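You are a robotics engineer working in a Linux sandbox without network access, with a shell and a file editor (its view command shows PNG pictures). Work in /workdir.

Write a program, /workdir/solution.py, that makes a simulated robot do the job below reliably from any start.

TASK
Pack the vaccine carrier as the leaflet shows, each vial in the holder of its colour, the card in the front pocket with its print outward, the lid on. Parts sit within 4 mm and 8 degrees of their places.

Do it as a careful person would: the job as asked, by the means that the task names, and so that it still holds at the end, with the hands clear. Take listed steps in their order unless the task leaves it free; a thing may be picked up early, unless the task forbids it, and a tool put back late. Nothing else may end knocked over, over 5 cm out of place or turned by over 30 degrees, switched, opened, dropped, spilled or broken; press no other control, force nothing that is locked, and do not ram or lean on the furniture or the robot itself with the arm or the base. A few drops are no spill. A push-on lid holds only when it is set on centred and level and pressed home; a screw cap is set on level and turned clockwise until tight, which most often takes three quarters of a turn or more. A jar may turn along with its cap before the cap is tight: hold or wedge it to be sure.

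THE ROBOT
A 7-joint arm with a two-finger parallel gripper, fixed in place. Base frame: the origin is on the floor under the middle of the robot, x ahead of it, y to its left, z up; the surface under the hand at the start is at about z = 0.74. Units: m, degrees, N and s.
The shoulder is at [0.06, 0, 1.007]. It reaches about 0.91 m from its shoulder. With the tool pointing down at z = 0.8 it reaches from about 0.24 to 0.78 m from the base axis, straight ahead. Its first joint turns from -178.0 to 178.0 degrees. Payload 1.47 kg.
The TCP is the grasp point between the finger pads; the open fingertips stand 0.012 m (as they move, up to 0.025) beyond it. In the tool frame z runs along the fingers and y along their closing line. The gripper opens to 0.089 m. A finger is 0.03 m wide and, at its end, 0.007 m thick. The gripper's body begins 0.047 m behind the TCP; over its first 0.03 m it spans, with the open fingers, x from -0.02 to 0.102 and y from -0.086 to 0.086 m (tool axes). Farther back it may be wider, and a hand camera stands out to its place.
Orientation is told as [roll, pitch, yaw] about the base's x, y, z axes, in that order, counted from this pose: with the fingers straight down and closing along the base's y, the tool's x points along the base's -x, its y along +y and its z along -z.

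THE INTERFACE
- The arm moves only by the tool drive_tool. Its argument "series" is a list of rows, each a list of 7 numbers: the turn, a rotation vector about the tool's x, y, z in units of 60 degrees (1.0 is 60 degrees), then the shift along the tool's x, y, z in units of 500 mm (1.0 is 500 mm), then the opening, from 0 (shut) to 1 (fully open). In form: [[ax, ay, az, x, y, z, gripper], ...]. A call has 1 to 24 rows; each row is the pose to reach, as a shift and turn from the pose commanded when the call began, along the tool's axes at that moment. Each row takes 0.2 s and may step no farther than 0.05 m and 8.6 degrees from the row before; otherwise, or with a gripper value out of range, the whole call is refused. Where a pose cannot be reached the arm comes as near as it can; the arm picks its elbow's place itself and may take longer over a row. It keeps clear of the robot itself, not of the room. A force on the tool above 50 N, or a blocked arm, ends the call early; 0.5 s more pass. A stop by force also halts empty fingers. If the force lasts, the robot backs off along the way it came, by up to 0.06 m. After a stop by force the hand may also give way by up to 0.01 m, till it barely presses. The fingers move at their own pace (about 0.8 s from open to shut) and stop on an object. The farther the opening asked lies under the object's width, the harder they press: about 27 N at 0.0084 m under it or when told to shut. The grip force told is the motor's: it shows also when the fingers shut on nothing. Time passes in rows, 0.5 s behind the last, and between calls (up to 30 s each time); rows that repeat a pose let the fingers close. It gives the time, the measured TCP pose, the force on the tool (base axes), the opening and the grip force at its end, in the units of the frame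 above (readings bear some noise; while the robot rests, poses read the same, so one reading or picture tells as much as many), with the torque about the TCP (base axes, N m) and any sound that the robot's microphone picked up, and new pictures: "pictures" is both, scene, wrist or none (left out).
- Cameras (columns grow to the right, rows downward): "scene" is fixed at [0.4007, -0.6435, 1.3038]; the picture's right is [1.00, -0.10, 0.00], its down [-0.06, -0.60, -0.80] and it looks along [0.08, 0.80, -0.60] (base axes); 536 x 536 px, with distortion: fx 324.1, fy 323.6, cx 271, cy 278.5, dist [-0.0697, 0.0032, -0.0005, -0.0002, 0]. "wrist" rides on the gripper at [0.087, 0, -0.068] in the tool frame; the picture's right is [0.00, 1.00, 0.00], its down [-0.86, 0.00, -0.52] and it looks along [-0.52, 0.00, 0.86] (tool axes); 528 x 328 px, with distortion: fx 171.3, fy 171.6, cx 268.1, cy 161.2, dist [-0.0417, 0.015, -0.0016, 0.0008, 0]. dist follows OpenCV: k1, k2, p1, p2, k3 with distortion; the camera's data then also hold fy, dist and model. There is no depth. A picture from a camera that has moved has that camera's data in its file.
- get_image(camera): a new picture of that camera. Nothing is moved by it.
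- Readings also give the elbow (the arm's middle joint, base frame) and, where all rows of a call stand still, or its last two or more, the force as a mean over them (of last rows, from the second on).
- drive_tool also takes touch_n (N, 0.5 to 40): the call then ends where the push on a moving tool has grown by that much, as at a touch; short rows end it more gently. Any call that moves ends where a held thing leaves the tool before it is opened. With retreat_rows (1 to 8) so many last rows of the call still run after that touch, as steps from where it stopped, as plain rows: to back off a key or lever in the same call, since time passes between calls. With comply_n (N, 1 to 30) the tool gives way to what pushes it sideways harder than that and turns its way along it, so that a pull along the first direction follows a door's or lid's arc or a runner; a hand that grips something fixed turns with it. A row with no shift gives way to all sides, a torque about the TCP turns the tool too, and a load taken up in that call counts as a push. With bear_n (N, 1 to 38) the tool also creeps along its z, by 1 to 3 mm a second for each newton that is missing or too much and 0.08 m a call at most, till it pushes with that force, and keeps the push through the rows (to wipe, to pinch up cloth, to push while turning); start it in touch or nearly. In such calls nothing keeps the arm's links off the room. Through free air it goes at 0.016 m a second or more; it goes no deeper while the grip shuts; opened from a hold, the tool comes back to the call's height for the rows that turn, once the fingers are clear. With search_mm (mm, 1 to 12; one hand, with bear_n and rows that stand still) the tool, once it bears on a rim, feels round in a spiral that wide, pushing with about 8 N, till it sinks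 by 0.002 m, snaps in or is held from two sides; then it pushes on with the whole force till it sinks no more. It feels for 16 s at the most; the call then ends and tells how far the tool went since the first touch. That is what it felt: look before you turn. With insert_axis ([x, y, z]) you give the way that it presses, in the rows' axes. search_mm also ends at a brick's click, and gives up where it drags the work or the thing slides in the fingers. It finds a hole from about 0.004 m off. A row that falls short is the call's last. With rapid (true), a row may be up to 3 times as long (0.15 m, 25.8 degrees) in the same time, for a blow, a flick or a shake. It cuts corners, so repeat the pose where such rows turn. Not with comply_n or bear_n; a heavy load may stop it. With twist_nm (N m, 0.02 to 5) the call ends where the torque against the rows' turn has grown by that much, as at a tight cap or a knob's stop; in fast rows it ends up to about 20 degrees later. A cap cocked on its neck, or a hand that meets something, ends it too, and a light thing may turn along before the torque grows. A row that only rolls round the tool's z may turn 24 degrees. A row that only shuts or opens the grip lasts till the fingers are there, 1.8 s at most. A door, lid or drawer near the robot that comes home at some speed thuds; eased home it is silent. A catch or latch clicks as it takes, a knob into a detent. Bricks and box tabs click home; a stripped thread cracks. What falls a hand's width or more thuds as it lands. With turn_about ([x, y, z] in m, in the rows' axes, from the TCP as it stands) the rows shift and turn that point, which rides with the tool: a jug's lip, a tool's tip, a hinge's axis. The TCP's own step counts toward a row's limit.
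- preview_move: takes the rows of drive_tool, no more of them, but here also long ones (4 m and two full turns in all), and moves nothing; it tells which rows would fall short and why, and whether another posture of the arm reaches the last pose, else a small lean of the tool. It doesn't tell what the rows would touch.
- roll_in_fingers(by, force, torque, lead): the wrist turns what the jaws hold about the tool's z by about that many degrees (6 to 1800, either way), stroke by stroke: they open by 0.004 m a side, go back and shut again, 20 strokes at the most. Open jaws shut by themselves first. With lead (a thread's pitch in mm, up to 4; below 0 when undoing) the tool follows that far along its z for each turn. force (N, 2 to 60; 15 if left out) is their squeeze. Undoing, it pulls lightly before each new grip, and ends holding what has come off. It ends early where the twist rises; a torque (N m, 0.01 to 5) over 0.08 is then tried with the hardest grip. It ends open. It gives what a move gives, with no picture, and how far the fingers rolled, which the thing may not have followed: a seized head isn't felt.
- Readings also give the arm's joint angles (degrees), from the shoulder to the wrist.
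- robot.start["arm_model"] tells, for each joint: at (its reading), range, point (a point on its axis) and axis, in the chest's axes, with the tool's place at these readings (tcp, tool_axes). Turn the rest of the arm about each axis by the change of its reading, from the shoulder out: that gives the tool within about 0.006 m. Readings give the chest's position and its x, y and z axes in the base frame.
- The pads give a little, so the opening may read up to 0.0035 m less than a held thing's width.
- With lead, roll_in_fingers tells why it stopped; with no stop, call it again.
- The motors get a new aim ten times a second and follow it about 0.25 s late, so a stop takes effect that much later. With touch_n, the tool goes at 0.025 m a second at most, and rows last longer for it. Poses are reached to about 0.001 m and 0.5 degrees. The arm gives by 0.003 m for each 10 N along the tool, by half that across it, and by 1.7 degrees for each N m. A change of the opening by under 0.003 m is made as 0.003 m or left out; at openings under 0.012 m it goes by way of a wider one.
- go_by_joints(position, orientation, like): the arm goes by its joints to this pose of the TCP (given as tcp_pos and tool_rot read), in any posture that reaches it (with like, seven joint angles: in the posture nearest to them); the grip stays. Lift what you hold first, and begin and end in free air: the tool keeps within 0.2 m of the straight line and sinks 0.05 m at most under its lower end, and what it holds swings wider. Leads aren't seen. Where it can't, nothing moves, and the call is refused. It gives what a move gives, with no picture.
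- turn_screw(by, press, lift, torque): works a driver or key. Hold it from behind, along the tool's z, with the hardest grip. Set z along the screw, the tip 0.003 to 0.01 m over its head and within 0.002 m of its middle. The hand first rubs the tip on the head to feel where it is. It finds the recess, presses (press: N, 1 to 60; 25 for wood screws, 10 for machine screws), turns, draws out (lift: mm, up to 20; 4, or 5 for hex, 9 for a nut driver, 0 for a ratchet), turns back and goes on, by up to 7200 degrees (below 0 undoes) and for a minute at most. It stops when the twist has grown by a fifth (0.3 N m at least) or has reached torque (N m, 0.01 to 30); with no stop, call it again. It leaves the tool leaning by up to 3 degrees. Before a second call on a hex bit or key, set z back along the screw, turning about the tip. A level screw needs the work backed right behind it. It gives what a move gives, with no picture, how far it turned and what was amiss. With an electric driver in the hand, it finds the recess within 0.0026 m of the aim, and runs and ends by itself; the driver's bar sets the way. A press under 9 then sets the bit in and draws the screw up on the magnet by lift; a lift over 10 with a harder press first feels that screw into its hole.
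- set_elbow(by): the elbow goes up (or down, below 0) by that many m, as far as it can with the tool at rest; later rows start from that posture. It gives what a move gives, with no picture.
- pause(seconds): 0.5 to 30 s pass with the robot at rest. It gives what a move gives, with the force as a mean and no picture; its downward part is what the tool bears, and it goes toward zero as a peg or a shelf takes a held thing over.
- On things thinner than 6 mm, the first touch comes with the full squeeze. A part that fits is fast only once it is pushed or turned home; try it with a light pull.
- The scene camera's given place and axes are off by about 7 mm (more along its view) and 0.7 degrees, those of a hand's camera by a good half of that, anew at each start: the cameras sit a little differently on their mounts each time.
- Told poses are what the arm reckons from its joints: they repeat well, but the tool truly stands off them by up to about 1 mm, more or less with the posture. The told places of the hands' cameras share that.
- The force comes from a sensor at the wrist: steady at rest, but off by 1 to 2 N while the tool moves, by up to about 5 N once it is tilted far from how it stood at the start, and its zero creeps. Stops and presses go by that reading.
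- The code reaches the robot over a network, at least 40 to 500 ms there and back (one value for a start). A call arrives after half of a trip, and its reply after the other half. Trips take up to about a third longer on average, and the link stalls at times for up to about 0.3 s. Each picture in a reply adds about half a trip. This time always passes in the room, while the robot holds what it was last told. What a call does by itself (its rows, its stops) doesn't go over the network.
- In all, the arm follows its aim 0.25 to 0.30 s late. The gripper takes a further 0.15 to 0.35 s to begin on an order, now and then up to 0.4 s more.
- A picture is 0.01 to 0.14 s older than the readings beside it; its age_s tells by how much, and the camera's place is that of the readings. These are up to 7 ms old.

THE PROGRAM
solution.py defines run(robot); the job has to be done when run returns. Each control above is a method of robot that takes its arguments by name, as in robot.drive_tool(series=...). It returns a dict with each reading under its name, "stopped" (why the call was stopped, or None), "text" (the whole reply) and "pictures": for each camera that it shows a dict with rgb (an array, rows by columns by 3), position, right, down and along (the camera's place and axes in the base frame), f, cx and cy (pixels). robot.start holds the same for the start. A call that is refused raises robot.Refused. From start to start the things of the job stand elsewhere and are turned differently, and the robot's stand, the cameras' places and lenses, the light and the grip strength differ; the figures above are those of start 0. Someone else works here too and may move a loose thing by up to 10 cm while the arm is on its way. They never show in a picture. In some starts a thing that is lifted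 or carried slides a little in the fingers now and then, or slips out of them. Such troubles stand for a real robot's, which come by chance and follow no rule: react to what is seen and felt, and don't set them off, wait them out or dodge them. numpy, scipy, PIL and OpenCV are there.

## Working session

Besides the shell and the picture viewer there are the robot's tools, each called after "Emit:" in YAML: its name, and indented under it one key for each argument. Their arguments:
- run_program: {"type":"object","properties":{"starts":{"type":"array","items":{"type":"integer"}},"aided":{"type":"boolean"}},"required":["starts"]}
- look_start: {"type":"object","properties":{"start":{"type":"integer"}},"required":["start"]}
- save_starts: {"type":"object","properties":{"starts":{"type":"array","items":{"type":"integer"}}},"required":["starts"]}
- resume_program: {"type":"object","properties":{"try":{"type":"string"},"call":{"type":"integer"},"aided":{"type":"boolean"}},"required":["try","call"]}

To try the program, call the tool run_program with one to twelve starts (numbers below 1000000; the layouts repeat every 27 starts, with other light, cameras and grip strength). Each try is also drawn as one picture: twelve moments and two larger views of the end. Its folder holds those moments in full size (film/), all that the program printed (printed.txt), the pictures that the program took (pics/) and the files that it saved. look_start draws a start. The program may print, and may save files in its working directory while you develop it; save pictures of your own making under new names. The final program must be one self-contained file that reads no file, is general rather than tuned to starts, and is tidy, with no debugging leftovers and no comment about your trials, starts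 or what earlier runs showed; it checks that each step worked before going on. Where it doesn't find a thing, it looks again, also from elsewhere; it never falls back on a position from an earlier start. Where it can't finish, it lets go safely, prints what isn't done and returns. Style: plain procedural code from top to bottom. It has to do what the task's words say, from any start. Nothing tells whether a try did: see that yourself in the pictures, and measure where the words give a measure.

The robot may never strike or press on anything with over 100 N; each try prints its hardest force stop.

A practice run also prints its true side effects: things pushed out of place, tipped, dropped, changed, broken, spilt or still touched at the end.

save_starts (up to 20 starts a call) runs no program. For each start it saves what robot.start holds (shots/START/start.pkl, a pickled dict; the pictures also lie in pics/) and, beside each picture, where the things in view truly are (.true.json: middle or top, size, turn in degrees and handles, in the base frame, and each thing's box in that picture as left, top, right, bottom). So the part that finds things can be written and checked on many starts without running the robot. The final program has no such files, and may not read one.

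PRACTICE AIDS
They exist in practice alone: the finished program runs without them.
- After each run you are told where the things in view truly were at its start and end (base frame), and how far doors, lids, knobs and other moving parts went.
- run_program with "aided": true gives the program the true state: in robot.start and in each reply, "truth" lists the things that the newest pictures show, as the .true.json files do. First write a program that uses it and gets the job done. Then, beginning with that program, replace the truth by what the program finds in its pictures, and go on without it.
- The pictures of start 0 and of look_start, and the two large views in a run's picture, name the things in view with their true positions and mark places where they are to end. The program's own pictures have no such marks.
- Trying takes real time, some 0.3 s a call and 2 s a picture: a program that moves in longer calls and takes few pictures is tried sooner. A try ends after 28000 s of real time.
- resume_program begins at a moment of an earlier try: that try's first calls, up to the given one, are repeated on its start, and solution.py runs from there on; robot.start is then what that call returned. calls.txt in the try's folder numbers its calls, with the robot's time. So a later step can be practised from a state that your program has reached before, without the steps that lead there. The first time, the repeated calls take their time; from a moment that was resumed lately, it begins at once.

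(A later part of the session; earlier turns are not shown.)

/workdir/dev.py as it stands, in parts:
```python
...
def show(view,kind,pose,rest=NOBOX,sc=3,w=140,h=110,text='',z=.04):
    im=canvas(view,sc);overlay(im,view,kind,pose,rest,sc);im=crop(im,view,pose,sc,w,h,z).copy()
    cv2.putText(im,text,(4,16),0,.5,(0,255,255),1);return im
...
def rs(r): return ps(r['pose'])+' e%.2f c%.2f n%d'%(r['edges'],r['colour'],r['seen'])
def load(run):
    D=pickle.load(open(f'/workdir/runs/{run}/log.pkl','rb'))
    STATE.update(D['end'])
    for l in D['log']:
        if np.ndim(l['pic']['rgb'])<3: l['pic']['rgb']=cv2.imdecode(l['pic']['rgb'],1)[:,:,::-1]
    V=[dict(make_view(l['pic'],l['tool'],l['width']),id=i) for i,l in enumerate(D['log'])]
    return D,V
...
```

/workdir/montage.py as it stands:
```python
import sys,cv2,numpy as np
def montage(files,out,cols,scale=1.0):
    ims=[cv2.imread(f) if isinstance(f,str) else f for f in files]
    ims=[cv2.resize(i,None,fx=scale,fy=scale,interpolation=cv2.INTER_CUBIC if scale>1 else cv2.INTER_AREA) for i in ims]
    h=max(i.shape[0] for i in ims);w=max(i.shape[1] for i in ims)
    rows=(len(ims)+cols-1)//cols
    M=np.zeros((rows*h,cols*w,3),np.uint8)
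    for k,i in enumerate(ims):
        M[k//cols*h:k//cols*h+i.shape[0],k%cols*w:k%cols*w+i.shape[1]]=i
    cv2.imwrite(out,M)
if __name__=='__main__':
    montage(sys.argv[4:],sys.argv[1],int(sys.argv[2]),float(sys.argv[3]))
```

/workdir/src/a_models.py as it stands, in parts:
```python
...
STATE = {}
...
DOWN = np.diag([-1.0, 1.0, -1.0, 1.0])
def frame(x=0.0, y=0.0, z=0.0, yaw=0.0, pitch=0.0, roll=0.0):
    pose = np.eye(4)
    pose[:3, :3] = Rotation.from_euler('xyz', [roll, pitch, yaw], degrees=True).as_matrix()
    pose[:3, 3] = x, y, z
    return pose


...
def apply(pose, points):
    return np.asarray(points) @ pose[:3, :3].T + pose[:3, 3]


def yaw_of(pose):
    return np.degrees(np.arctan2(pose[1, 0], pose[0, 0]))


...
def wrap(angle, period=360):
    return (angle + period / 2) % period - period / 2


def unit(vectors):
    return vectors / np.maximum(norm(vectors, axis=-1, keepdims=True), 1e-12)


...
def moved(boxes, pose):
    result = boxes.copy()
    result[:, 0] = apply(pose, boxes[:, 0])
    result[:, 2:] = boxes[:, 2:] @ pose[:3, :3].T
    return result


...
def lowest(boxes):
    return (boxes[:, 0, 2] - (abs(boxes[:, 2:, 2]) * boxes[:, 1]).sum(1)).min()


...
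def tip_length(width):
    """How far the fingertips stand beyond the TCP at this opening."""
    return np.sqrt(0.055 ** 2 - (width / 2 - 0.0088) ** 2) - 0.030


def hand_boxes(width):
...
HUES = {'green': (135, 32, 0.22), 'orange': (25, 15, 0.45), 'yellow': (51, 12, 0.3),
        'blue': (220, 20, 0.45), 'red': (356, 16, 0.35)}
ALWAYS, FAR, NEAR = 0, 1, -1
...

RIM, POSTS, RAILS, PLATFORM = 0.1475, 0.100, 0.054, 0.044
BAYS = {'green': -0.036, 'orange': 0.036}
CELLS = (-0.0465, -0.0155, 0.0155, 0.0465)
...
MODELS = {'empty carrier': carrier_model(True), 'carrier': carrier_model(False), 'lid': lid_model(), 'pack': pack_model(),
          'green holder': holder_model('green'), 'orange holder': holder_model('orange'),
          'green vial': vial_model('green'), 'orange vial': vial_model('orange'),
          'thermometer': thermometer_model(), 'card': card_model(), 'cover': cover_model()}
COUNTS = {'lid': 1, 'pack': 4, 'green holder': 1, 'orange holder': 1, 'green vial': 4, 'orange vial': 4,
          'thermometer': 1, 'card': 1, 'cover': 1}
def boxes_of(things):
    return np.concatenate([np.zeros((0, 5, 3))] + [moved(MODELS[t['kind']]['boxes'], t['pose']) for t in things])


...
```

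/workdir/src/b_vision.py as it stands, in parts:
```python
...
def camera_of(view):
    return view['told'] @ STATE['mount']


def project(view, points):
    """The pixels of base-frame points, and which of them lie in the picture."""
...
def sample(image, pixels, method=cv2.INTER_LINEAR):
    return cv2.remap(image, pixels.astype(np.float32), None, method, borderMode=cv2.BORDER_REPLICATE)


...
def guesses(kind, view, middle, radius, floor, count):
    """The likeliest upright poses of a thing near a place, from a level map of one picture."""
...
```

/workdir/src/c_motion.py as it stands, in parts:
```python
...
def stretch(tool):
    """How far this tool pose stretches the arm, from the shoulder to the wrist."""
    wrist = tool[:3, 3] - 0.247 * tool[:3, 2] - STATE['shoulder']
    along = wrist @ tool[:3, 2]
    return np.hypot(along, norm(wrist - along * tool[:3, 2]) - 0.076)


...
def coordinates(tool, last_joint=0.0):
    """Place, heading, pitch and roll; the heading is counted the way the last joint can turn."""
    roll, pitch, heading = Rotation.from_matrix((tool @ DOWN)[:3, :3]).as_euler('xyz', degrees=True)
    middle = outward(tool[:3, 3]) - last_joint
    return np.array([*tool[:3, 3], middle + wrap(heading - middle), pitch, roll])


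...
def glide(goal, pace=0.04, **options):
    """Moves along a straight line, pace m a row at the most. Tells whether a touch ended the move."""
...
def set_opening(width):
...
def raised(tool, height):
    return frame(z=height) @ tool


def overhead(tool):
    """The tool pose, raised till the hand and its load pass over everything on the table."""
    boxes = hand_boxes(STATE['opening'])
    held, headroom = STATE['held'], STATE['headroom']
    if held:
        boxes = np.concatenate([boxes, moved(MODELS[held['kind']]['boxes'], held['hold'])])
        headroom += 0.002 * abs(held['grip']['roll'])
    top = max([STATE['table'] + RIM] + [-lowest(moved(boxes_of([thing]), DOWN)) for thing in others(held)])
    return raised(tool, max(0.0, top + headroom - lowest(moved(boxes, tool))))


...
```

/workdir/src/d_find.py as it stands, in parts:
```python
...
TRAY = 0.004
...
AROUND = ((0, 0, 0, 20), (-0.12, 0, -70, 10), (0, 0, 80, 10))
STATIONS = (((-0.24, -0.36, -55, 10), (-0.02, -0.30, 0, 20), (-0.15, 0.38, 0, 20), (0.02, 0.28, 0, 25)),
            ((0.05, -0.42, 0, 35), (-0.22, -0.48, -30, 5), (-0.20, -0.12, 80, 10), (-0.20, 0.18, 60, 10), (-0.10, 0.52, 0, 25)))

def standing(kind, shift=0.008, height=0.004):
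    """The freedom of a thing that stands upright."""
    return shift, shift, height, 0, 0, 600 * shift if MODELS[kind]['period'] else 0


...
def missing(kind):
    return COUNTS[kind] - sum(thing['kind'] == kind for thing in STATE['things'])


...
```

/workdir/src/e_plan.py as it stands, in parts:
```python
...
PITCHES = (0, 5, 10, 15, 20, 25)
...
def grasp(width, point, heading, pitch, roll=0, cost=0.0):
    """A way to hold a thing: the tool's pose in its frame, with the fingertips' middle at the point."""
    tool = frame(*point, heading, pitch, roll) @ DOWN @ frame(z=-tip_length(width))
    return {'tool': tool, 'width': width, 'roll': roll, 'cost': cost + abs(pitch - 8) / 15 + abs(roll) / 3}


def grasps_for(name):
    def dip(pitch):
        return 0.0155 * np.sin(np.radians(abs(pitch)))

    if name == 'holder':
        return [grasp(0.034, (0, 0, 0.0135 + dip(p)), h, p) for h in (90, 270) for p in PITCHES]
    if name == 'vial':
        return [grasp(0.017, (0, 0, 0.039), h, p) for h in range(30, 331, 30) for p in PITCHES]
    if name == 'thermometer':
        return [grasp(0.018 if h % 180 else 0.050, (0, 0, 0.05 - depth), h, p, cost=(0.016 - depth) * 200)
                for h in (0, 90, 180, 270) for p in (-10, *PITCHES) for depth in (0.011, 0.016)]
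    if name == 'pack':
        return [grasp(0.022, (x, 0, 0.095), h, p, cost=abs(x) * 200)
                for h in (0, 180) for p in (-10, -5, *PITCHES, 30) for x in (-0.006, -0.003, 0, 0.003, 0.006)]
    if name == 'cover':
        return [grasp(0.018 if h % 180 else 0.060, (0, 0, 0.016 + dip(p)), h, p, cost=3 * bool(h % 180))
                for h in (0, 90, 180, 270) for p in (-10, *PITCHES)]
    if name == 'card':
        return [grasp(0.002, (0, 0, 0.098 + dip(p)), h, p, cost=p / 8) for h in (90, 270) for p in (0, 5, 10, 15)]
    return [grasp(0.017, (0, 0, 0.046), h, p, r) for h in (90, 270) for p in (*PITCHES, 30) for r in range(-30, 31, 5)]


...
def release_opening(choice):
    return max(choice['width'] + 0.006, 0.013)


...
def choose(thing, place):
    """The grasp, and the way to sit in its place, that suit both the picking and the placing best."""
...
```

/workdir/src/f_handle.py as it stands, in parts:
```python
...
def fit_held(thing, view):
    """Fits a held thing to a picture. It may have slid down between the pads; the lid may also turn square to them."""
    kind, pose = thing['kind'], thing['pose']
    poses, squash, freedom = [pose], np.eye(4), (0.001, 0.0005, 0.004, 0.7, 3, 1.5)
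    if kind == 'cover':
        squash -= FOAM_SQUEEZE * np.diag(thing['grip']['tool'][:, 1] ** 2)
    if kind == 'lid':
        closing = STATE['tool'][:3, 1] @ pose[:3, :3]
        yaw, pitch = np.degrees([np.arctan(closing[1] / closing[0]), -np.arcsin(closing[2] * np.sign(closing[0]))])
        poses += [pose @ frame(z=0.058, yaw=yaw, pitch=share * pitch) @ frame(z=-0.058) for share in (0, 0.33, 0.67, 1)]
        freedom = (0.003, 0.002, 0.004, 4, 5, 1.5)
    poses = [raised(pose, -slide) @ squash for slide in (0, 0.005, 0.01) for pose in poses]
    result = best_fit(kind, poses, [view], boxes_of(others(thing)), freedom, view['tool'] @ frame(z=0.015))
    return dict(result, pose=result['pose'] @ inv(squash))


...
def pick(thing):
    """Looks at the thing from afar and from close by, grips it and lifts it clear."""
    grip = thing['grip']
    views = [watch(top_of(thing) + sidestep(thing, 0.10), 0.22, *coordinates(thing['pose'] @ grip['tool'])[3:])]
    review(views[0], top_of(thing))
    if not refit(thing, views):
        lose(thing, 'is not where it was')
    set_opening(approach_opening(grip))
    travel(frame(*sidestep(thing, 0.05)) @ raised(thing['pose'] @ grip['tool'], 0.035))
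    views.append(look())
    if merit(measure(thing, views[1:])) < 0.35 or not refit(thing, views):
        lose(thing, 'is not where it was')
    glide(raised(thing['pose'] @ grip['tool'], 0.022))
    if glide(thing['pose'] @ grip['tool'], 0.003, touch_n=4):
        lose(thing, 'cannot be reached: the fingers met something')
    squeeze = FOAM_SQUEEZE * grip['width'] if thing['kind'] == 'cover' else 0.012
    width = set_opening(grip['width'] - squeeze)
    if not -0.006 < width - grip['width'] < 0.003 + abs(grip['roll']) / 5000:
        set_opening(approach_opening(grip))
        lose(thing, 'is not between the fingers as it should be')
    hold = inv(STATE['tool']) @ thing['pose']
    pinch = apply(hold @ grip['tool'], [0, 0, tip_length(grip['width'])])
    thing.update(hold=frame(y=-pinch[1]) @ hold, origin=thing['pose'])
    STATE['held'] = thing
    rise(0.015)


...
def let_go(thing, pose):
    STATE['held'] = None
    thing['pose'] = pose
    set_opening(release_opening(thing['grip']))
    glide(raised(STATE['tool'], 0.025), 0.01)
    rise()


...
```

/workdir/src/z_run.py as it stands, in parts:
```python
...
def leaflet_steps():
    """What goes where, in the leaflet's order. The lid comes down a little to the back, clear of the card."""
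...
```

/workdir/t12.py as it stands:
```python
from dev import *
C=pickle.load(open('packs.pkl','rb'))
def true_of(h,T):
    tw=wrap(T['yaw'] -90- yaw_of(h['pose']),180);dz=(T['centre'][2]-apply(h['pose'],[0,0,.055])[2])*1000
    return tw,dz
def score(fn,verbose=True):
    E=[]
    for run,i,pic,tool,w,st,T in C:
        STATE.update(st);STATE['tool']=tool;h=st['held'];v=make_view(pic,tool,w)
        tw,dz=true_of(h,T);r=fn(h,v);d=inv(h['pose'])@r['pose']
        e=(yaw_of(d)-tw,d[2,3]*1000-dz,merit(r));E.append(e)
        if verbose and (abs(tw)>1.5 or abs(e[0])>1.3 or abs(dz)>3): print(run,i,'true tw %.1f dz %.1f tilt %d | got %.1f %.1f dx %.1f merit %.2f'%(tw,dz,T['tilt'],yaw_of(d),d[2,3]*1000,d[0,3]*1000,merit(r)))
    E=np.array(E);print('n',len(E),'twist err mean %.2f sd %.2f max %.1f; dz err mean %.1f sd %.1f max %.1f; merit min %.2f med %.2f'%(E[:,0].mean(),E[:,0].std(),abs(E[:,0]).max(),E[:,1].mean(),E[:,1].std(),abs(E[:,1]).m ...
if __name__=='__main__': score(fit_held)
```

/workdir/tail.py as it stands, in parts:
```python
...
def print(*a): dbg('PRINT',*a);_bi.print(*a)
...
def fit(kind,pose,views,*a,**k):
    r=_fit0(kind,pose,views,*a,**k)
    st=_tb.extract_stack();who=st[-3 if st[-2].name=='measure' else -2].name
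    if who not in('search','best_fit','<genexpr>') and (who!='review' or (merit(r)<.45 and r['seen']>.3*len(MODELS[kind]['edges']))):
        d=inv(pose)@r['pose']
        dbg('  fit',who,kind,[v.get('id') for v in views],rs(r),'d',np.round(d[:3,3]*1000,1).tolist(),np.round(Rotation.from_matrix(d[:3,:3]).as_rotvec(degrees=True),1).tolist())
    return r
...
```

View /workdir/v/a.png

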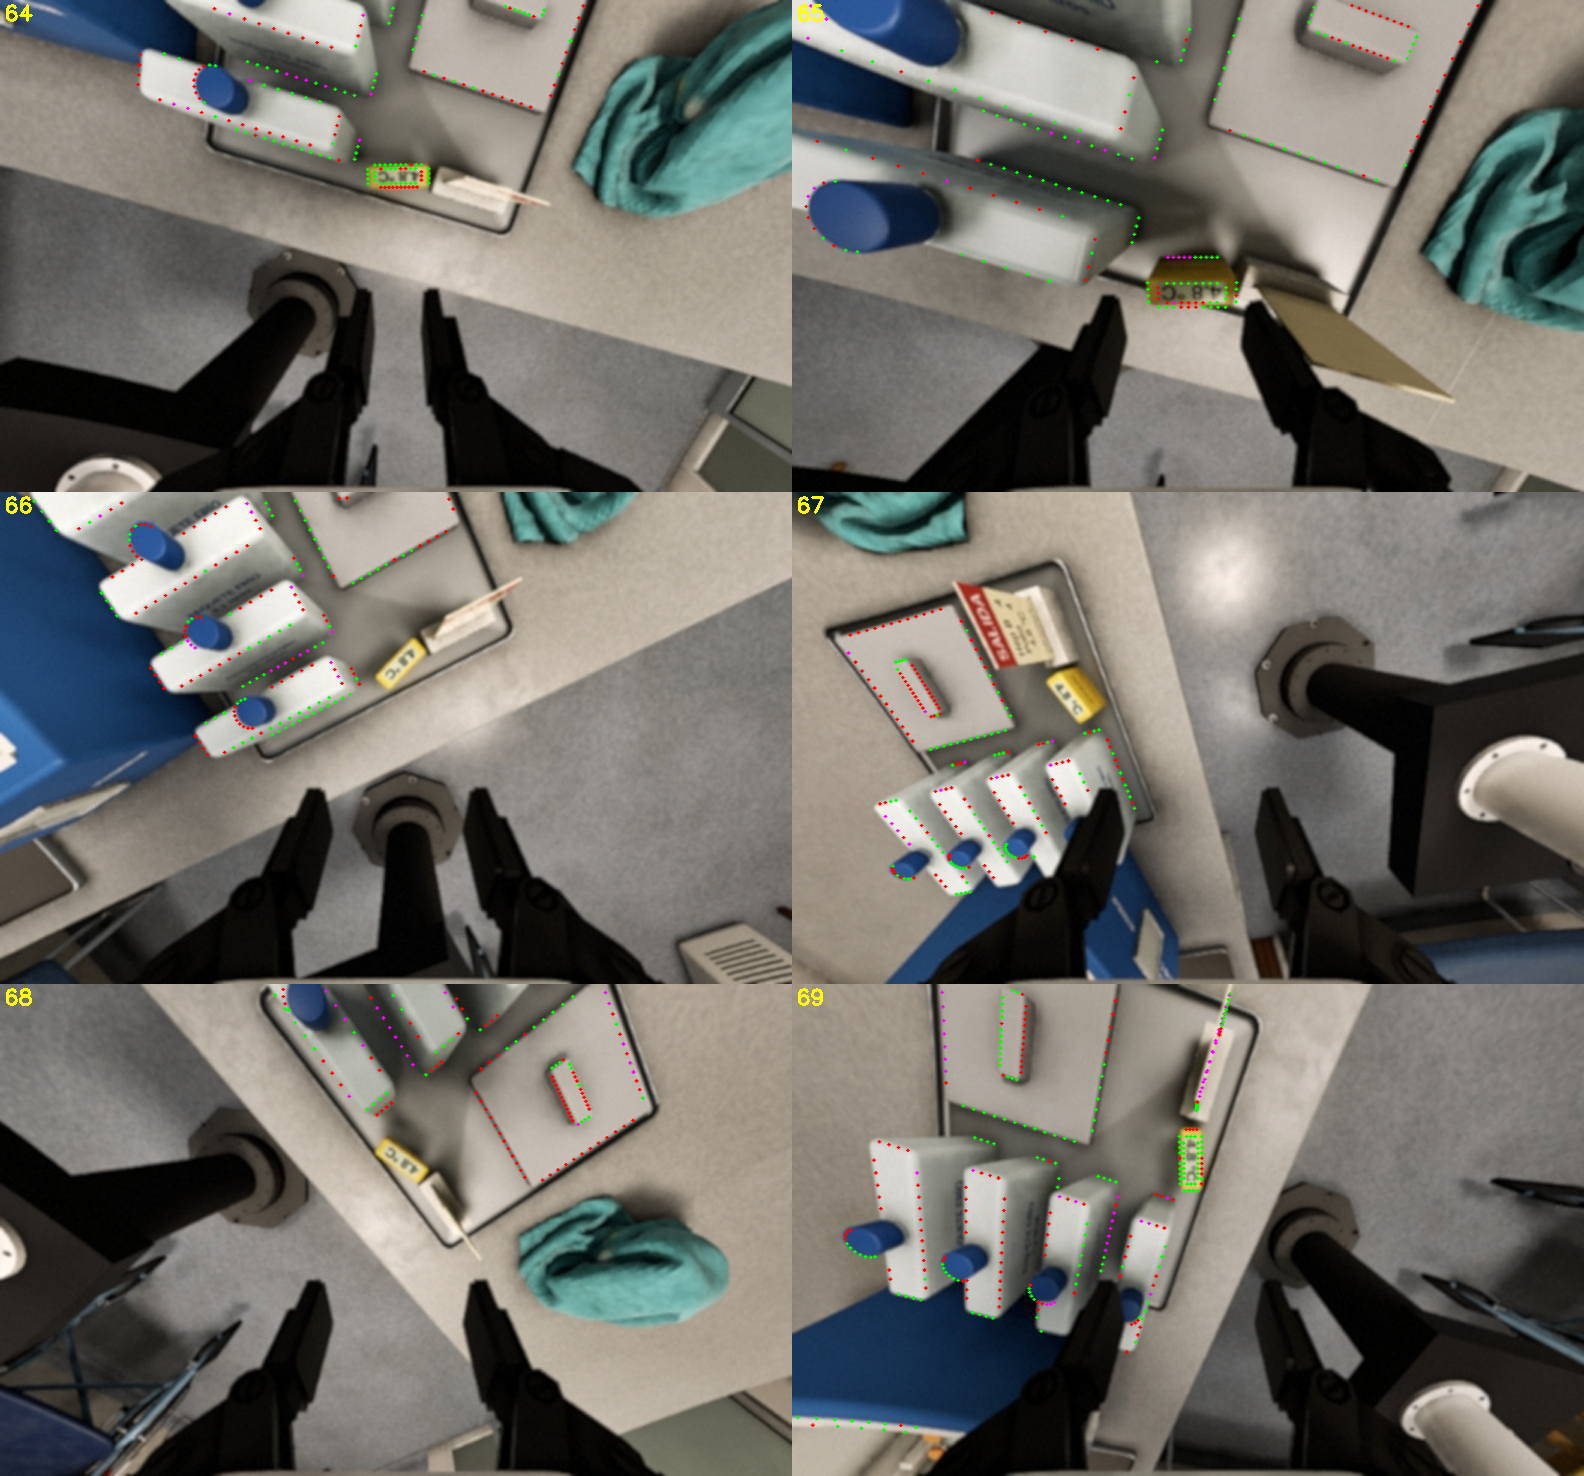

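```bash
cd /workdir && sed -n 1,40p runs/022_start23/dbg.txt | cut -c1-200; cat > t19.py <<'E'
from dev import *
import os
for run in sorted(os.path.basename(d) for d in glob.glob('runs/0*')):
    if run[:3] not in ('016','017','021','022'): continue
    D=pickle.load(open(f'runs/{run}/log.pkl','rb'))
    i,l=next((i,l) for i,l in enumerate(D['log']) if 'pick' in l['who'])
    STATE.update(l['state']);print(run,i,{k:missing(k) for k in COUNTS if missing(k)})
E
python3 t19.py; grep -h "search card" runs/02[12]*/dbg.txt | cut -c1-120
```

```text
UNWIND
LOOK 0 find_carrier/spot_carrier/watch call 3 [0.493, 0.097, 1.092, 192.3, 21.9, 0.1] q [12, -24, 0, 127, 0, 55, 0]
  search empty carrier [0] (0.7010 0.1025 0.7420 y4.2 t0.0) e1.00 c0.50 n107
LOOK 1 find_carrier/watch call 5 [0.664, 0.135, 1.081, 74.1, 5.0, -0.1] q [13, 39, 3, 42, -7, 101, 120]
LOOK 2 find_carrier/watch call 7 [0.651, 0.177, 0.984, 124.2, 28.2, 0.1] q [22, 25, 5, 86, -32, 69, 94]
LOOK 3 find_carrier/watch call 9 [0.677, 0.091, 1.043, 204.1, 0.1, -0.4] q [-2, 34, 17, 59, -9, 88, -11]
LOOK 4 find_carrier/watch call 11 [0.677, 0.016, 0.984, 254.0, 27.9, 0.0] q [-33, 28, 33, 87, 14, 64, -84]
LOOK 5 find_carrier/watch call 13 [0.674, 0.066, 1.069, 304.4, 7.8, 0.0] q [-10, 43, 32, 42, -14, 102, -112]
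  fit find_carrier empty carrier [0, 1, 2, 3, 4, 5] (0.7082 0.1001 0.7388 y4.0 t0.0) e0.96 c0.67 n880 d [7.0, -3.0, -3.2] [0.0, 0.0, -0.2]
  fit find_carrier empty carrier [0, 1, 2, 3, 4, 5] (0.7083 0.1001 0.7387 y4.0 t0.0) e0.96 c0.62 n880 d [0.0, -0.0, -0.0] [0.0, 0.0, -0.0]
LOOK 6 survey/views_from/watch call 16 [0.466, -0.216, 1.026, 92.5, 9.9, 0.0] q [-39, -8, 14, 117, -8, 66, 66]
LOOK 7 survey/views_from/watch call 18 [0.606, -0.173, 1.014, 162.5, 19.8, 0.4] q [-33, 5, 16, 111, -2, 45, 2]
LOOK 8 survey/views_from/watch call 20 [0.496, 0.42, 1.016, 224.0, 20.1, 0.3] q [-2, 16, 51, 102, -18, 48, 11]
LOOK 9 survey/views_from/watch call 22 [0.636, 0.327, 1.006, 209.5, 24.9, -0.3] q [-4, 24, 40, 94, -22, 43, 14]
  search lid [7, 6] 
  search pack [7, 6] (0.7582 -0.1361 0.7436 y179.8 t0.0) e0.93 c1.00 n106; (0.5728 -0.1359 0.7438 y-0.3 t0.0) e0.86 c0.89 n107; (0.6965 -0.1358 0.7433 y-0.2 t0.0) e0.80 c1.00 n107; (0.6342 -0.1361 0.7
  search green holder [7, 6] 
  search orange holder [7, 6] 
  search green vial [7, 6] 
  search orange vial [7, 6] 
  search thermometer [7, 6] (0.5573 -0.2486 0.7422 y16.8 t0.0) e0.85 c0.92 n100
  search card [7, 6] 
  search cover [7, 6] (0.7201 -0.2963 0.7429 y-0.0 t0.0) e0.96 c1.00 n160
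  search lid [9, 8] (0.7707 0.3901 0.7391 y179.9 t0.0) e0.96 c1.00 n162
  search green holder [9, 8] (0.5830 0.4886 0.7428 y-0.1 t0.0) e1.00 c0.91 n132
  search orange holder [9, 8] (0.5827 0.3325 0.7428 y-0.2 t0.0) e0.98 c0.91 n132
  search green vial [9, 8] (0.5280 0.5408 0.7426 y0.0 t0.0) e0.81 c1.00 n96; (0.5280 0.4296 0.7436 y0.0 t0.0) e0.80 c1.00 n94; (0.5277 0.3928 0.7433 y0.0 t0.0) e0.78 c1.00 n93; (0.5280 0.3192 0.7449 y
  search orange vial [9, 8] (0.5279 0.3558 0.7436 y0.0 t0.0) e0.79 c1.00 n94; (0.5280 0.5037 0.7437 y0.0 t0.0) e0.78 c1.00 n94; (0.5279 0.4667 0.7437 y0.0 t0.0) e0.77 c1.00 n82; (0.5273 0.2818 0.7431 
  search card [9, 8] 
LOOK 10 survey/views_from/watch call 24 [0.626, -0.259, 0.984, 155.6, 35.3, -0.2] q [-45, 10, 20, 118, -8, 18, 6]
LOOK 11 survey/views_from/watch call 26 [0.481, -0.358, 1.029, 108.1, 4.8, 0.1] q [-47, 11, 8, 94, -5, 71, 35]
LOOK 12 survey/views_from/watch call 29 [0.498, -0.063, 1.026, 257.2, 10.1, 0.2] q [-29, -8, 14, 116, 13, 72, -96]
LOOK 13 survey/views_from/watch call 31 [0.509, 0.236, 1.026, 272.2, 10.2, -0.2] q [-14, 3, 38, 106, 8, 68, -70]
LOOK 14 survey/views_from/watch call 33 [0.537, 0.541, 1.005, 228.7, 24.8, 0.2] q [29, 35, 28, 76, -21, 49, 11]
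  search card [7, 10, 6, 12, 11] 
  search card [9, 8, 13, 14] 
PLAN orange holder effort 8.7 [0.583, 0.337, 0.783, 89.789, 10.0, 0.0] [0.742, 0.098, 0.823, 274.685, 9.975, 4.062]
LOOK 15 pick/watch call 37 [0.583, 0.386, 0.909, 89.6, 9.8, 0.3] q [39, 47, 1, 57, -8, 83, 131]
  fit refit orange holder [15] (0.5832 0.3316 0.7420 y-0.1 t0.0) e0.96 c1.00 n80 d [0.6, -0.9, -0.7] [0.0, 0.0, 0.1]
LOOK 16 pick call 42 [0.584, 0.336, 0.818, 89.5, 10.0, -0.2] q [35, 43, 1, 79, -10, 64, 131]
016_start10 10 {}
016_start21 10 {}
016_start5 10 {}
016_start6 10 {}
016_start8 10 {}
016_start9 10 {}
017_start10 10 {}
017_start11 15 {'card': 1}
017_start13 10 {}
017_start14 10 {}
017_start21 10 {}
017_start9 10 {}
021_start10 10 {}
021_start13 10 {}
021_start15 10 {}
021_start16 10 {}
021_start21 10 {}
021_start9 10 {}
022_start18 10 {}
022_start19 10 {}
022_start20 10 {}
022_start21 10 {}
022_start22 10 {}
022_start23 15 {'card': 1}
022_start24 15 {'card': 1}
022_start25 10 {}
  search card [7, 6] (0.5150 -0.2149 0.7427 y-0.9 t0.0) e0.88 c0.25 n78
  search card [7, 6] (0.4636 -0.3140 0.7427 y-0.3 t0.0) e0.88 c0.62 n78
  search card [7, 6] (0.4636 -0.2647 0.7447 y-0.2 t0.0) e0.82 c0.62 n78
  search card [7, 6] (0.5637 -0.2654 0.7459 y0.5 t0.0) e0.94 c0.75 n78
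  search card [7, 6] (0.5134 -0.3149 0.7466 y-0.8 t0.0) e0.74 c0.88 n78
  search card [7, 6] (0.5635 -0.3651 0.7454 y0.5 t0.0) e0.91 c0.88 n78
  search card [7, 6] (0.5147 -0.3150 0.7431 y0.0 t0.0) e0.90 c0.25 n78
  search card [7, 6] (0.5650 -0.3649 0.7409 y-0.8 t0.0) e0.90 c0.38 n78
  search card [90, 91, 92] (0.5648 -0.3658 0.7437 y0.4 t0.0) e0.61 c1.00 n122
  search card [7, 6] (0.5633 -0.2647 0.7450 y0.4 t0.0) e0.92 c1.00 n78
  search card [7, 6] (0.5132 -0.3150 0.7472 y-0.5 t0.0) e0.74 c0.88 n78
  search card [7, 6] (0.5140 -0.3644 0.7438 y-0.3 t0.0) e0.83 c0.25 n78
  search card [7, 6] 
  search card [9, 8] 
  search card [7, 10, 6, 12, 11] 
  search card [9, 8, 13, 14] 
  search card [66, 67, 68] (0.5672 -0.3168 0.7438 y-0.1 t0.0) e0.64 c1.00 n122
  search card [7, 6] 
  search card [9, 8] 
  search card [7, 10, 6, 12, 11] 
  search card [9, 8, 13, 14] 
  search card [88, 87] (0.5125 -0.3647 0.7436 y-1.6 t0.0) e0.87 c0.25 n78
  search card [7, 6] (0.4646 -0.2147 0.7423 y-0.7 t0.0) e0.90 c0.50 n78
```

```bash
cd /workdir && cat > t20.py <<'E'
from dev import *
ims=[]
for run in ('022_start23','022_start24','017_start11','022_start25'):
    D,V=load(run)
    P=next(t['pose'] for l in D['log'] for t in l['state']['things'] if t['kind']=='card')
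    STATE.update(D['log'][10]['state']);known=[t for t in STATE['things'] if t['kind']!='card']
    rest=boxes_of(known)
    for i in (6,7,11,12):
        if 'survey' not in D['log'][i]['who']: continue
        v=V[i];r=fit('card',P,[v],rest,standing('card'))
        pts=apply(r['pose'],MODELS['card']['spots']);hsv=sample(v['hsv'],project(v,pts)[0][None],cv2.INTER_NEAREST)[0]
        G=guesses('card',v,STATE['carrier']['pose'][:3,3]+[-.05,-.28,0],.31,STATE['table']+TRAY,3)
        print(run,i,rs(r),'eye',apply(inv(P),camera_of(v)[:3,3]).round(2),'red',np.median(hsv[:8],0).round(2),'plain',np.median(hsv[8:],0).round(2),[(int(norm((g-P)[:2,3])*1000),int(wrap(yaw_of(g)-yaw_of(P)))) for g in G])
        ims.append(show(v,'card',r['pose'],rest,3,120,100,f'{run[4:]} {i}',.06))
montage(ims,'v/a.png',4)
E
python3 t20.py
```

```text
022_start23 6 (0.5641 -0.3152 0.7447 y-1.5 t0.0) e0.84 c0.25 n44 eye [-0.1   0.02  0.36] red [ 15.63   0.41 202.77] plain [4.0780e+01 2.2000e-01 2.2963e+02] [(5, 0), (15, 0), (17, 0)]
022_start23 7 (0.5659 -0.3128 0.7428 y-0.5 t0.0) e0.91 cnan n34 eye [0.1  0.12 0.36] red [ 39.96   0.33 137.  ] plain [ 40.65   0.41 120.38] [(97, 91), (496, 0), (494, -176)]
022_start23 11 (0.5648 -0.3161 0.7453 y1.1 t0.0) e0.82 c0.00 n44 eye [-0.06 -0.12  0.36] red [ 22.41   0.4  174.2 ] plain [3.6030e+01 1.9000e-01 2.2296e+02] [(404, -8), (422, -8), (440, -8)]
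022_start23 12 (0.5692 -0.3225 0.7459 y4.7 t0.0) e0.45 cnan n44 eye [-0.05  0.33  0.36] red [ 34.99   0.18 149.03] plain [ 28.61   0.23 189.01] [(376, -85), (357, -85), (325, -85)]
022_start24 6 (0.5107 -0.3651 0.7469 y-1.5 t0.0) e0.82 c0.12 n44 eye [-0.08  0.02  0.37] red [ 14.64   0.4  190.62] plain [4.4520e+01 1.6000e-01 2.3995e+02] [(5, 1), (14, 1), (20, 1)]
022_start24 7 (0.5119 -0.3637 0.7431 y-1.6 t0.0) e0.91 cnan n34 eye [0.12 0.13 0.37] red [ 43.7    0.34 145.89] plain [ 43.28   0.41 132.85] [(492, -175), (520, -175), (508, -175)]
022_start24 11 (0.5119 -0.3682 0.7438 y-0.6 t0.0) e0.75 c0.00 n44 eye [-0.04 -0.13  0.36] red [2.8450e+01 2.0000e-01 2.2943e+02] plain [4.1280e+01 1.3000e-01 2.5053e+02] [(418, -7), (398, -7), (2, 0)]
022_start24 12 (0.5130 -0.3647 0.7436 y3.9 t0.0) e0.43 cnan n44 eye [-0.04  0.32  0.37] red [3.4680e+01 1.6000e-01 1.9936e+02] plain [3.7500e+01 1.9000e-01 1.9962e+02] [(402, -83), (344, 93), (330, 93)]
017_start11 6 (0.5642 -0.2653 0.7451 y-0.5 t0.0) e0.82 c0.00 n44 eye [-0.08  0.02  0.37] red [ 13.93   0.39 203.85] plain [4.6970e+01 1.4000e-01 2.5013e+02] [(4, 0), (11, 0), (20, 0)]
017_start11 7 (0.5651 -0.2640 0.7429 y-0.4 t0.0) e0.94 cnan n34 eye [0.1  0.12 0.36] red [ 43.79   0.3  156.61] plain [ 43.53   0.36 138.42] [(488, 176), (501, 176), (99, 92)]
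017_start11 11 (0.5645 -0.2677 0.7432 y1.2 t0.0) e0.75 c0.00 n44 eye [-0.04 -0.12  0.36] red [2.7330e+01 2.2000e-01 2.2137e+02] plain [4.4720e+01 1.2000e-01 2.5075e+02] [(2, 8), (444, 145), (158, -176)]
017_start11 12 (0.5644 -0.2652 0.7439 y-1.5 t0.0) e0.77 c0.00 n44 eye [-0.05  0.32  0.37] red [2.4420e+01 2.1000e-01 2.1353e+02] plain [3.691e+01 1.800e-01 2.369e+02] [(403, 0), (329, -92), (336, -92)]
022_start25 6 (0.4635 -0.2149 0.7440 y0.4 t0.0) e0.89 c0.25 n44 eye [-0.09  0.02  0.37] red [ 12.64   0.34 160.82] plain [4.3560e+01 1.2000e-01 1.9869e+02] [(3, 0), (17, 0), (16, 0)]
022_start25 7 (0.4646 -0.2143 0.7415 y-0.1 t0.0) e0.94 cnan n34 eye [0.1  0.12 0.37] red [ 46.76   0.23 111.09] plain [47.48  0.28 97.29] [(494, -176), (495, 8), (106, -92)]
```

View /workdir/v/a.png

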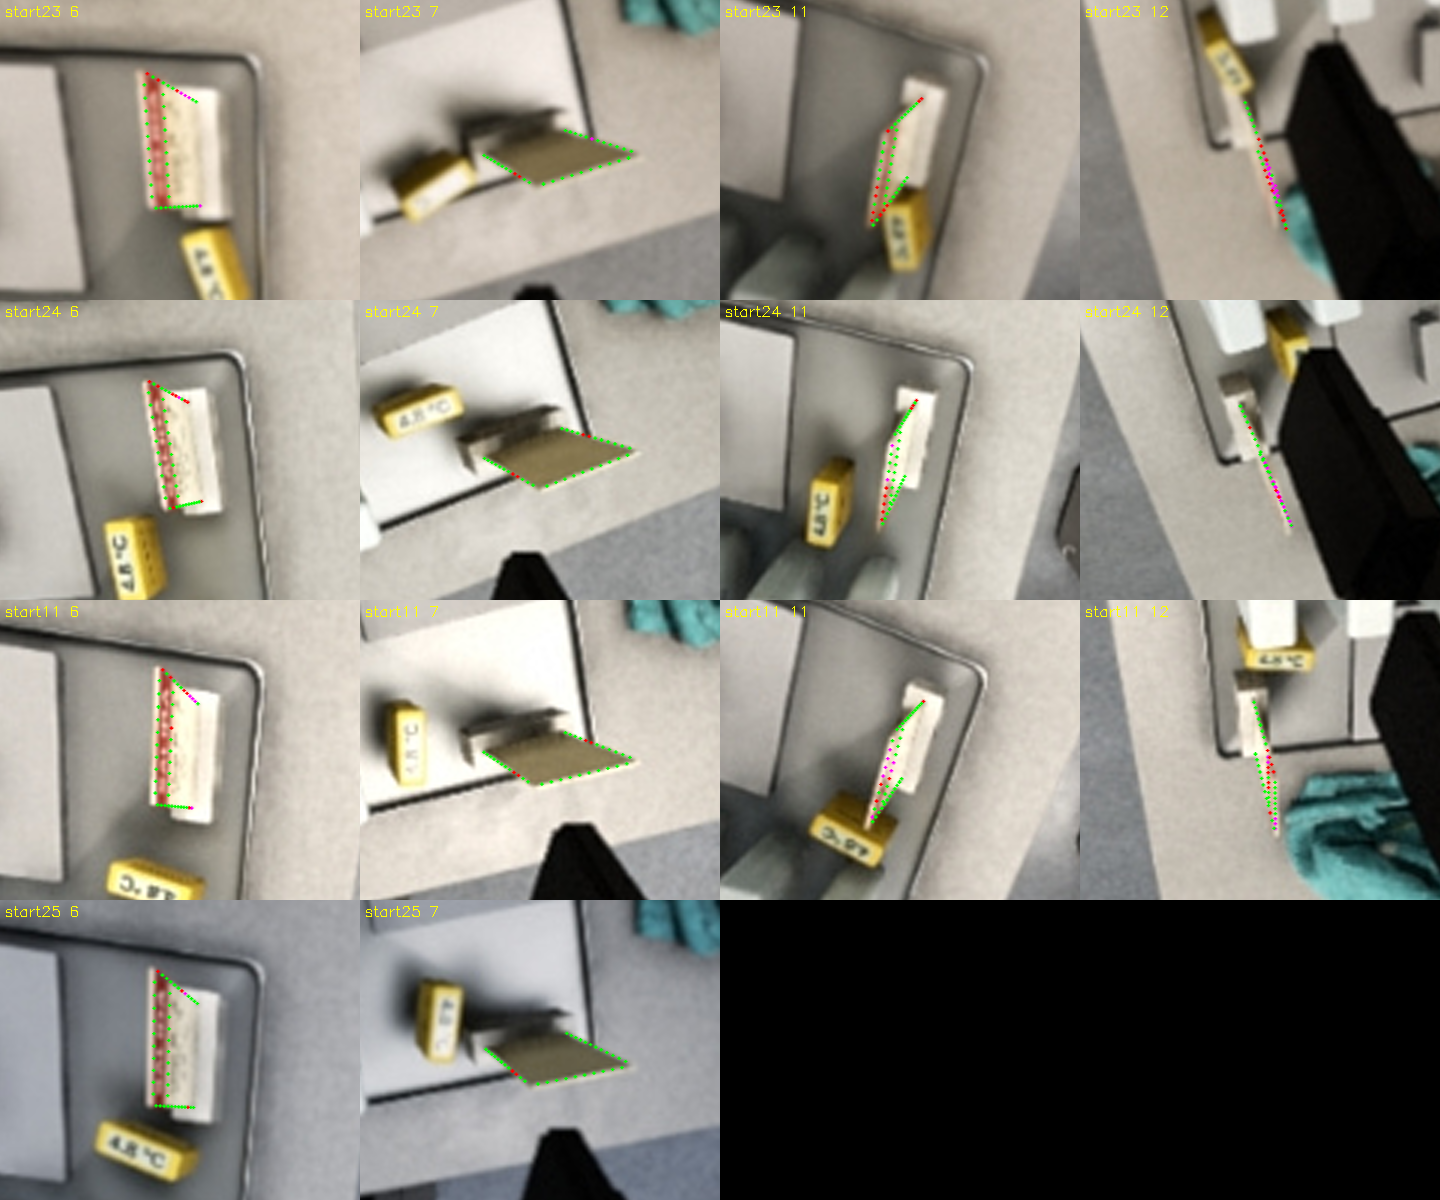

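```bash
cd /workdir && (python3 t18.py "[dict(zlo=.05,clip=4),dict(zlo=.055,clip=6),dict(zlo=.04,clip=3),dict(zlo=.055,clip=3)]" > t18.out 2>&1 &) ; for s in 18 22; do grep -n -B7 -A8 "cover slipped" runs/022_start$s/dbg.txt | cut -c1-200; echo; done
```

```text
359-LOOK 85 pick call 424 [0.65, -0.231, 0.818, 179.4, 10.3, -0.4] q [-34, 36, 14, 97, -6, 39, -19]
360-  fit pick cover [85] (0.6534 -0.2312 0.7456 y-0.5 t0.0) e0.81 c1.00 n69 d [0.7, 0.2, 2.0] [0.0, 0.0, -0.2]
361-  fit refit cover [84, 85] (0.6530 -0.2313 0.7451 y-0.3 t0.0) e0.88 c1.00 n149 d [0.2, 0.1, 1.6] [0.0, 0.0, -0.0]
362-  drive 426 {'touch_n': 4} t 816.7 stop  err 0.0006 [0.6492, -0.2316, 0.7837] F [0.1, 0.4, 0.8] w 0.0736 
363-LOOK 86 glide/drive/drive/slipped call 428 [0.65, -0.232, 0.87, 179.9, 9.9, 0.0] q [-34, 31, 14, 94, -5, 46, -20]
364-  fit fit_held cover [86] (0.6547 -0.2320 0.8295 y0.5 t0.9) e0.37 c1.00 n60 d [0.9, -0.2, -1.1] [-0.4, -1.1, 0.9]
365-  drive 429 {} t 821.6 stop  err 0.0833 [0.6504, -0.2318, 0.8698] F [-0.1, 0.2, 0.4] w 0.0552 [-34.1, 31.3, 14.0, 94.1, -4.8, 46.3, -19.5]
366:PRINT Setback: the cover slipped out of the fingers.
367-LOOK 87 next_part/survey/views_from/watch call 432 [0.578, -0.202, 0.947, 158.8, 20.0, 0.1] q [-33, 5, 12, 121, -2, 34, 1]
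368-LOOK 88 next_part/survey/views_from/watch call 434 [0.538, -0.181, 0.958, 83.9, 9.8, -0.2] q [-24, 7, 8, 111, -12, 61, 85]
369-LOOK 89 next_part/survey/views_from/watch call 437 [0.628, -0.275, 0.959, 238.8, 9.8, 0.0] q [-46, 34, 24, 74, -4, 73, -84]
370-  search cover [87, 88, 89] (0.6522 -0.2328 0.7443 y0.2 t0.0) e0.96 c1.00 n240
371-PLAN cover effort 0.2 [0.649, -0.233, 0.783, 180.224, 10.0, 0.0] [0.664, 0.098, 0.88, 182.0, 10.0, 0.0]
372-LOOK 90 pick/watch call 440 [0.597, -0.234, 0.913, 180.5, 10.0, 0.3] q [-37, 19, 14, 105, -1, 47, -24]
373-  fit refit cover [90] (0.6521 -0.2326 0.7440 y0.4 t0.0) e1.00 c1.00 n80 d [-0.1, 0.1, -0.3] [0.0, 0.0, 0.2]
374-LOOK 91 pick call 445 [0.648, -0.232, 0.818, 180.4, 9.7, 0.1] q [-34, 36, 13, 96, -6, 40, -20]

358-  fit refit cover [83, 84] (0.6693 -0.3448 0.7450 y-0.3 t0.0) e0.81 c1.00 n149 d [0.2, -0.2, 1.8] [0.0, 0.0, -0.2]
359-  drive 417 {'touch_n': 4} t 982.5 stop  err 0.0002 [0.6657, -0.3448, 0.7843] F [-0.2, 0.4, -0.1] w 0.0741 
360-  drive 419 {} t 986.3 stop stopped in row 4: the held thing left the tool; the commande err 0.1396 [0.6663, -0.3444, 0.8131] F [-0.1, 0.3, -0.3] w 0.0648 
361-  foam w 0.0648 gf 0.6
362-LOOK 85 glide/drive/drive/slipped call 420 [0.666, -0.345, 0.952, 179.9, 9.8, 0.3] q [-44, 44, 23, 62, -12, 68, -25]
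363-  TRUTH cover foam cover tool-frame diff [-28.5, -2.1, 165.8] tilt 0 w 0.0561
364-  fit fit_held cover [85] (0.6706 -0.3441 0.9142 y-1.8 t1.4) e0.43 c0.62 n60 d [0.8, 1.2, 1.5] [1.3, 0.2, -1.5]
365:PRINT Setback: the cover slipped out of the fingers.
366-LOOK 86 next_part/survey/views_from/watch call 423 [0.598, -0.305, 0.946, 150.5, 20.1, -0.3] q [-47, 17, 19, 106, -8, 37, 5]
367-LOOK 87 next_part/survey/views_from/watch call 425 [0.563, -0.296, 0.958, 74.6, 10.1, -0.3] q [-33, 20, 7, 93, -14, 65, 85]
368-LOOK 88 next_part/survey/views_from/watch call 428 [0.63, -0.386, 0.958, 230.3, 10.3, -0.1] q [-50, 54, 31, 42, -14, 86, -80]
369-  search cover [86, 87, 88] (0.6693 -0.3448 0.7430 y179.6 t0.0) e0.91 c1.00 n240
370-PLAN cover effort 0.2 [0.666, -0.345, 0.782, 179.627, 10.0, 0.0] [0.661, 0.055, 0.88, 179.064, 10.0, 0.0]
371-LOOK 89 pick/watch call 431 [0.614, -0.344, 0.912, 179.5, 10.1, 0.1] q [-53, 34, 25, 85, -11, 56, -26]
372-  fit refit cover [89] (0.6693 -0.3444 0.7432 y180.0 t0.0) e0.99 c1.00 n80 d [0.0, -0.4, 0.2] [0.0, 0.0, 0.4]
373-LOOK 90 pick call 436 [0.665, -0.345, 0.817, 180.0, 10.0, 0.0] q [-45, 50, 21, 74, -14, 50, -24]
374-  fit pick cover [90] (0.6700 -0.3448 0.7458 y179.5 t0.0) e0.73 c1.00 n70 d [-0.7, 0.4, 2.5] [0.0, 0.0, -0.4]
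375-  fit refit cover [89, 90] (0.6695 -0.3444 0.7448 y179.8 t0.0) e0.81 c1.00 n150 d [-0.2, 0.1, 1.6] [0.0, 0.0, -0.2]
376-  drive 438 {'touch_n': 4} t 1031.2 stop  err 0.0011 [0.6666, -0.3444, 0.7831] F [-0.3, 0.2, -0.3] w 0.0729 
377-LOOK 91 glide/drive/drive/slipped call 440 [0.666, -0.344, 0.848, 179.5, 10.1, 0.0] q [-46, 48, 23, 73, -14, 54, -23]
378-  TRUTH cover foam cover tool-frame diff [-11.6, -0.0, 63.5] tilt 0 w 0.0555
379-  fit fit_held cover [91] (0.6681 -0.3441 0.8028 y178.8 t2.2) e0.47 c0.75 n58 d [1.2, 0.0, -6.3] [0.1, -2.2, -1.0]
380-  drive 441 {} t 1037.1 stop  err 0.1039 [0.6662, -0.344, 0.8479] F [0.0, 0.3, -0.3] w 0.0555 [-45.9, 47.9, 22.8, 72.6, -14.3, 53.8, -23.3]
381:PRINT Setback: the cover slipped out of the fingers.
382-LOOK 92 next_part/survey/views_from/watch call 444 [0.599, -0.304, 0.946, 150.6, 20.0, 0.1] q [-47, 17, 19, 106, -9, 38, 6]
383-LOOK 93 next_part/survey/views_from/watch call 446 [0.562, -0.294, 0.958, 74.9, 10.1, -0.2] q [-33, 20, 8, 93, -14, 65, 85]
384-LOOK 94 next_part/survey/views_from/watch call 449 [0.63, -0.385, 0.959, 230.3, 10.0, 0.0] q [-49, 54, 31, 42, -15, 86, -80]
385-  search cover [92, 93, 94] (0.6684 -0.3438 0.7434 y178.9 t0.0) e0.95 c1.00 n240
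386-PLAN cover effort 0.2 [0.665, -0.344, 0.783, 178.859, 10.0, 0.0] [0.661, 0.055, 0.88, 179.064, 10.0, 0.0]
387-LOOK 95 pick/watch call 452 [0.614, -0.343, 0.912, 178.6, 10.1, -0.2] q [-52, 34, 25, 85, -10, 56, -26]
388-  fit refit cover [95] (0.6685 -0.3434 0.7429 y178.9 t0.0) e0.97 c1.00 n80 d [-0.0, -0.4, -0.5] [0.0, 0.0, 0.0]
389-LOOK 96 pick call 457 [0.665, -0.343, 0.817, 179.0, 10.0, -0.2] q [-46, 50, 22, 74, -15, 50, -22]
```

```bash
cd /workdir && cp -r src src_bak_022 && python3 - <<'E'
import re
def sub(f,a,b):
    s=open(f).read();assert s.count(a)==1,(f,a,s.count(a));open(f,'w').write(s.replace(a,b))
sub('src/e_plan.py',"tool = frame(*point, heading, pitch, roll) @ DOWN @ frame(z=-tip_length(width))","tool = frame(*point, heading, 0, roll) @ frame(pitch=pitch) @ DOWN @ frame(z=-tip_length(width))")
sub('src/e_plan.py',"    return [grasp(0.017, (0, 0, 0.046), h, p, r) for h in (90, 270) for p in (*PITCHES, 30) for r in range(-30, 31, 5)]",
"""    # A far lid is reached with the hand rolled about the handle's bar.
    return [grasp(0.017, apply(frame(0, 0, BAR, h, 0, r), [0, 0, abs(r) / 6000 - 0.012]), h, p, r)
            for h in (90, 270) for p in (*PITCHES, 30, 35) for r in range(-30, 31, 5)]""")
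sub('src/a_models.py',"RIM, POSTS, RAILS, PLATFORM = 0.1475, 0.100, 0.054, 0.044\n","RIM, POSTS, RAILS, PLATFORM, BAR = 0.1475, 0.100, 0.054, 0.044, 0.058\n")
sub('src/a_models.py',"'red': (356, 16, 0.35)","'red': (0, 20, 0.28)")
sub('src/c_motion.py','''def overhead(tool):''','''def backed(tool, distance):
    """The tool pose, drawn back upward in the plane of its pads."""
    closing = tool[:3, 1]
    return frame(*(distance * unit([0, 0, 1] - closing[2] * closing))) @ tool


def overhead(tool):''')
sub('src/f_handle.py',"raised(thing['pose'] @ grip['tool'], 0.035))","backed(thing['pose'] @ grip['tool'], 0.035))")
sub('src/f_handle.py',"glide(raised(thing['pose'] @ grip['tool'], 0.022))","glide(backed(thing['pose'] @ grip['tool'], 0.024))")
sub('src/f_handle.py',"""    set_opening(release_opening(thing['grip']))
    glide(raised(STATE['tool'], 0.025), 0.01)""","""    set_opening(release_opening(thing['grip']))
    glide(backed(STATE['tool'], 0.025), 0.01)""")
sub('src/e_plan.py',"return max(choice['width'] + 0.006, 0.013)","return max(choice['width'] + 0.006 + abs(choice['roll']) / 4000, 0.013)")
sub('src/f_handle.py',"""        closing = STATE['tool'][:3, 1] @ pose[:3, :3]
        yaw, pitch = np.degrees([np.arctan(closing[1] / closing[0]), -np.arcsin(closing[2] * np.sign(closing[0]))])
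        poses += [pose @ frame(z=0.058, yaw=yaw, pitch=share * pitch) @ frame(z=-0.058) for share in (0, 0.33, 0.67, 1)]
""","""        closing = STATE['tool'][:3, 1] @ pose[:3, :3]
        square = -np.degrees(np.arctan(closing[2] / closing[0]))
        poses += [pose @ frame(z=BAR, pitch=share * square) @ frame(z=-BAR) for share in (0.25, 0.5, 0.75, 1)]
""")
sub('src/d_find.py',"STATIONS = (((-0.24, -0.36, -55, 10),","STATIONS = (((-0.29, -0.36, -50, 10),")
sub('src/d_find.py',"(-0.22, -0.48, -30, 5)","(-0.33, -0.46, -40, 5)")
E
cat > t21.py <<'E'
from dev import *
D,V=load('022_start20');STATE.update(D['log'][91]['state']);STATE['opening']=.02
lid=next(t for t in STATE['things'] if t['kind']=='lid');pl=dict(leaflet_steps()[-1][1],base=STATE['carrier'])
for x,y,yaw in [(.66,.43,0),(.72,.37,0),(.77,.33,0),(.77,.39,0),(.72,.49,0),(.77,.44,0),(.77,.49,0),(.78,.467,-9),(.78,.467,9),(.80,.49,0),(.77,.54,0),(.82,.44,0),(.77,.44,25),(.77,.44,-25),(.77,.44,-45),(.77,.44,45)]:
    lid['pose']=frame(x,y,STATE['table'],yaw);c=choose(lid,pl)
    if c:
        T=lid['pose']@c['tool'];low=lowest(moved(hand_boxes(.031),c['tool']))
        print(x,y,yaw,'roll',c['roll'],coordinates(T).round(2),'stretch %.3f eff %.1f low %.4f'%(stretch(T),c['effort'],low))
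    else: print(x,y,yaw,None)
E
python3 t21.py; cat t18.out
```

```text
0.66 0.43 0 roll 0 [  0.66   0.42   0.81 270.    20.     0.  ] stretch 0.614 eff 1.7 low 0.0411
0.72 0.37 0 roll 10 [  0.72   0.37   0.81 271.75   9.85  10.15] stretch 0.621 eff 5.3 low 0.0417
0.77 0.33 0 roll -30 [  0.76   0.33   0.81  90.     0.   -30.  ] stretch 0.597 eff 17.3 low 0.0410
0.77 0.39 0 roll 20 [  0.76   0.38   0.81 277.1   18.75  21.17] stretch 0.624 eff 9.5 low 0.0375
0.72 0.49 0 roll 10 [  0.72   0.48   0.81 276.93  34.39  12.15] stretch 0.638 eff 8.5 low 0.0355
0.77 0.44 0 roll 20 [  0.77   0.43   0.81 281.17  28.02  22.8 ] stretch 0.636 eff 11.5 low 0.0352
0.77 0.49 0 roll 30 [  0.76   0.48   0.81 286.1   25.66  33.69] stretch 0.637 eff 15.0 low 0.0343
0.78 0.467 -9 roll 25 [  0.77   0.45   0.81 277.48  31.32  29.65] stretch 0.632 eff 13.1 low 0.0336
0.78 0.467 9 None
0.8 0.49 0 None
0.77 0.54 0 None
0.82 0.44 0 None
0.77 0.44 25 roll 30 [  0.76   0.43   0.81 300.04   8.65  30.38] stretch 0.636 eff 13.6 low 0.0387
0.77 0.44 -25 roll 5 [  0.76   0.43   0.81 248.49  34.85   6.1 ] stretch 0.633 eff 6.0 low 0.0364
0.77 0.44 -45 roll 0 [  0.76   0.43   0.81 225.    35.     0.  ] stretch 0.622 eff 3.1 low 0.0374
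0.77 0.44 45 roll -30 [  0.76   0.44   0.81 129.96   8.65 -30.38] stretch 0.633 eff 13.9 low 0.0387
```

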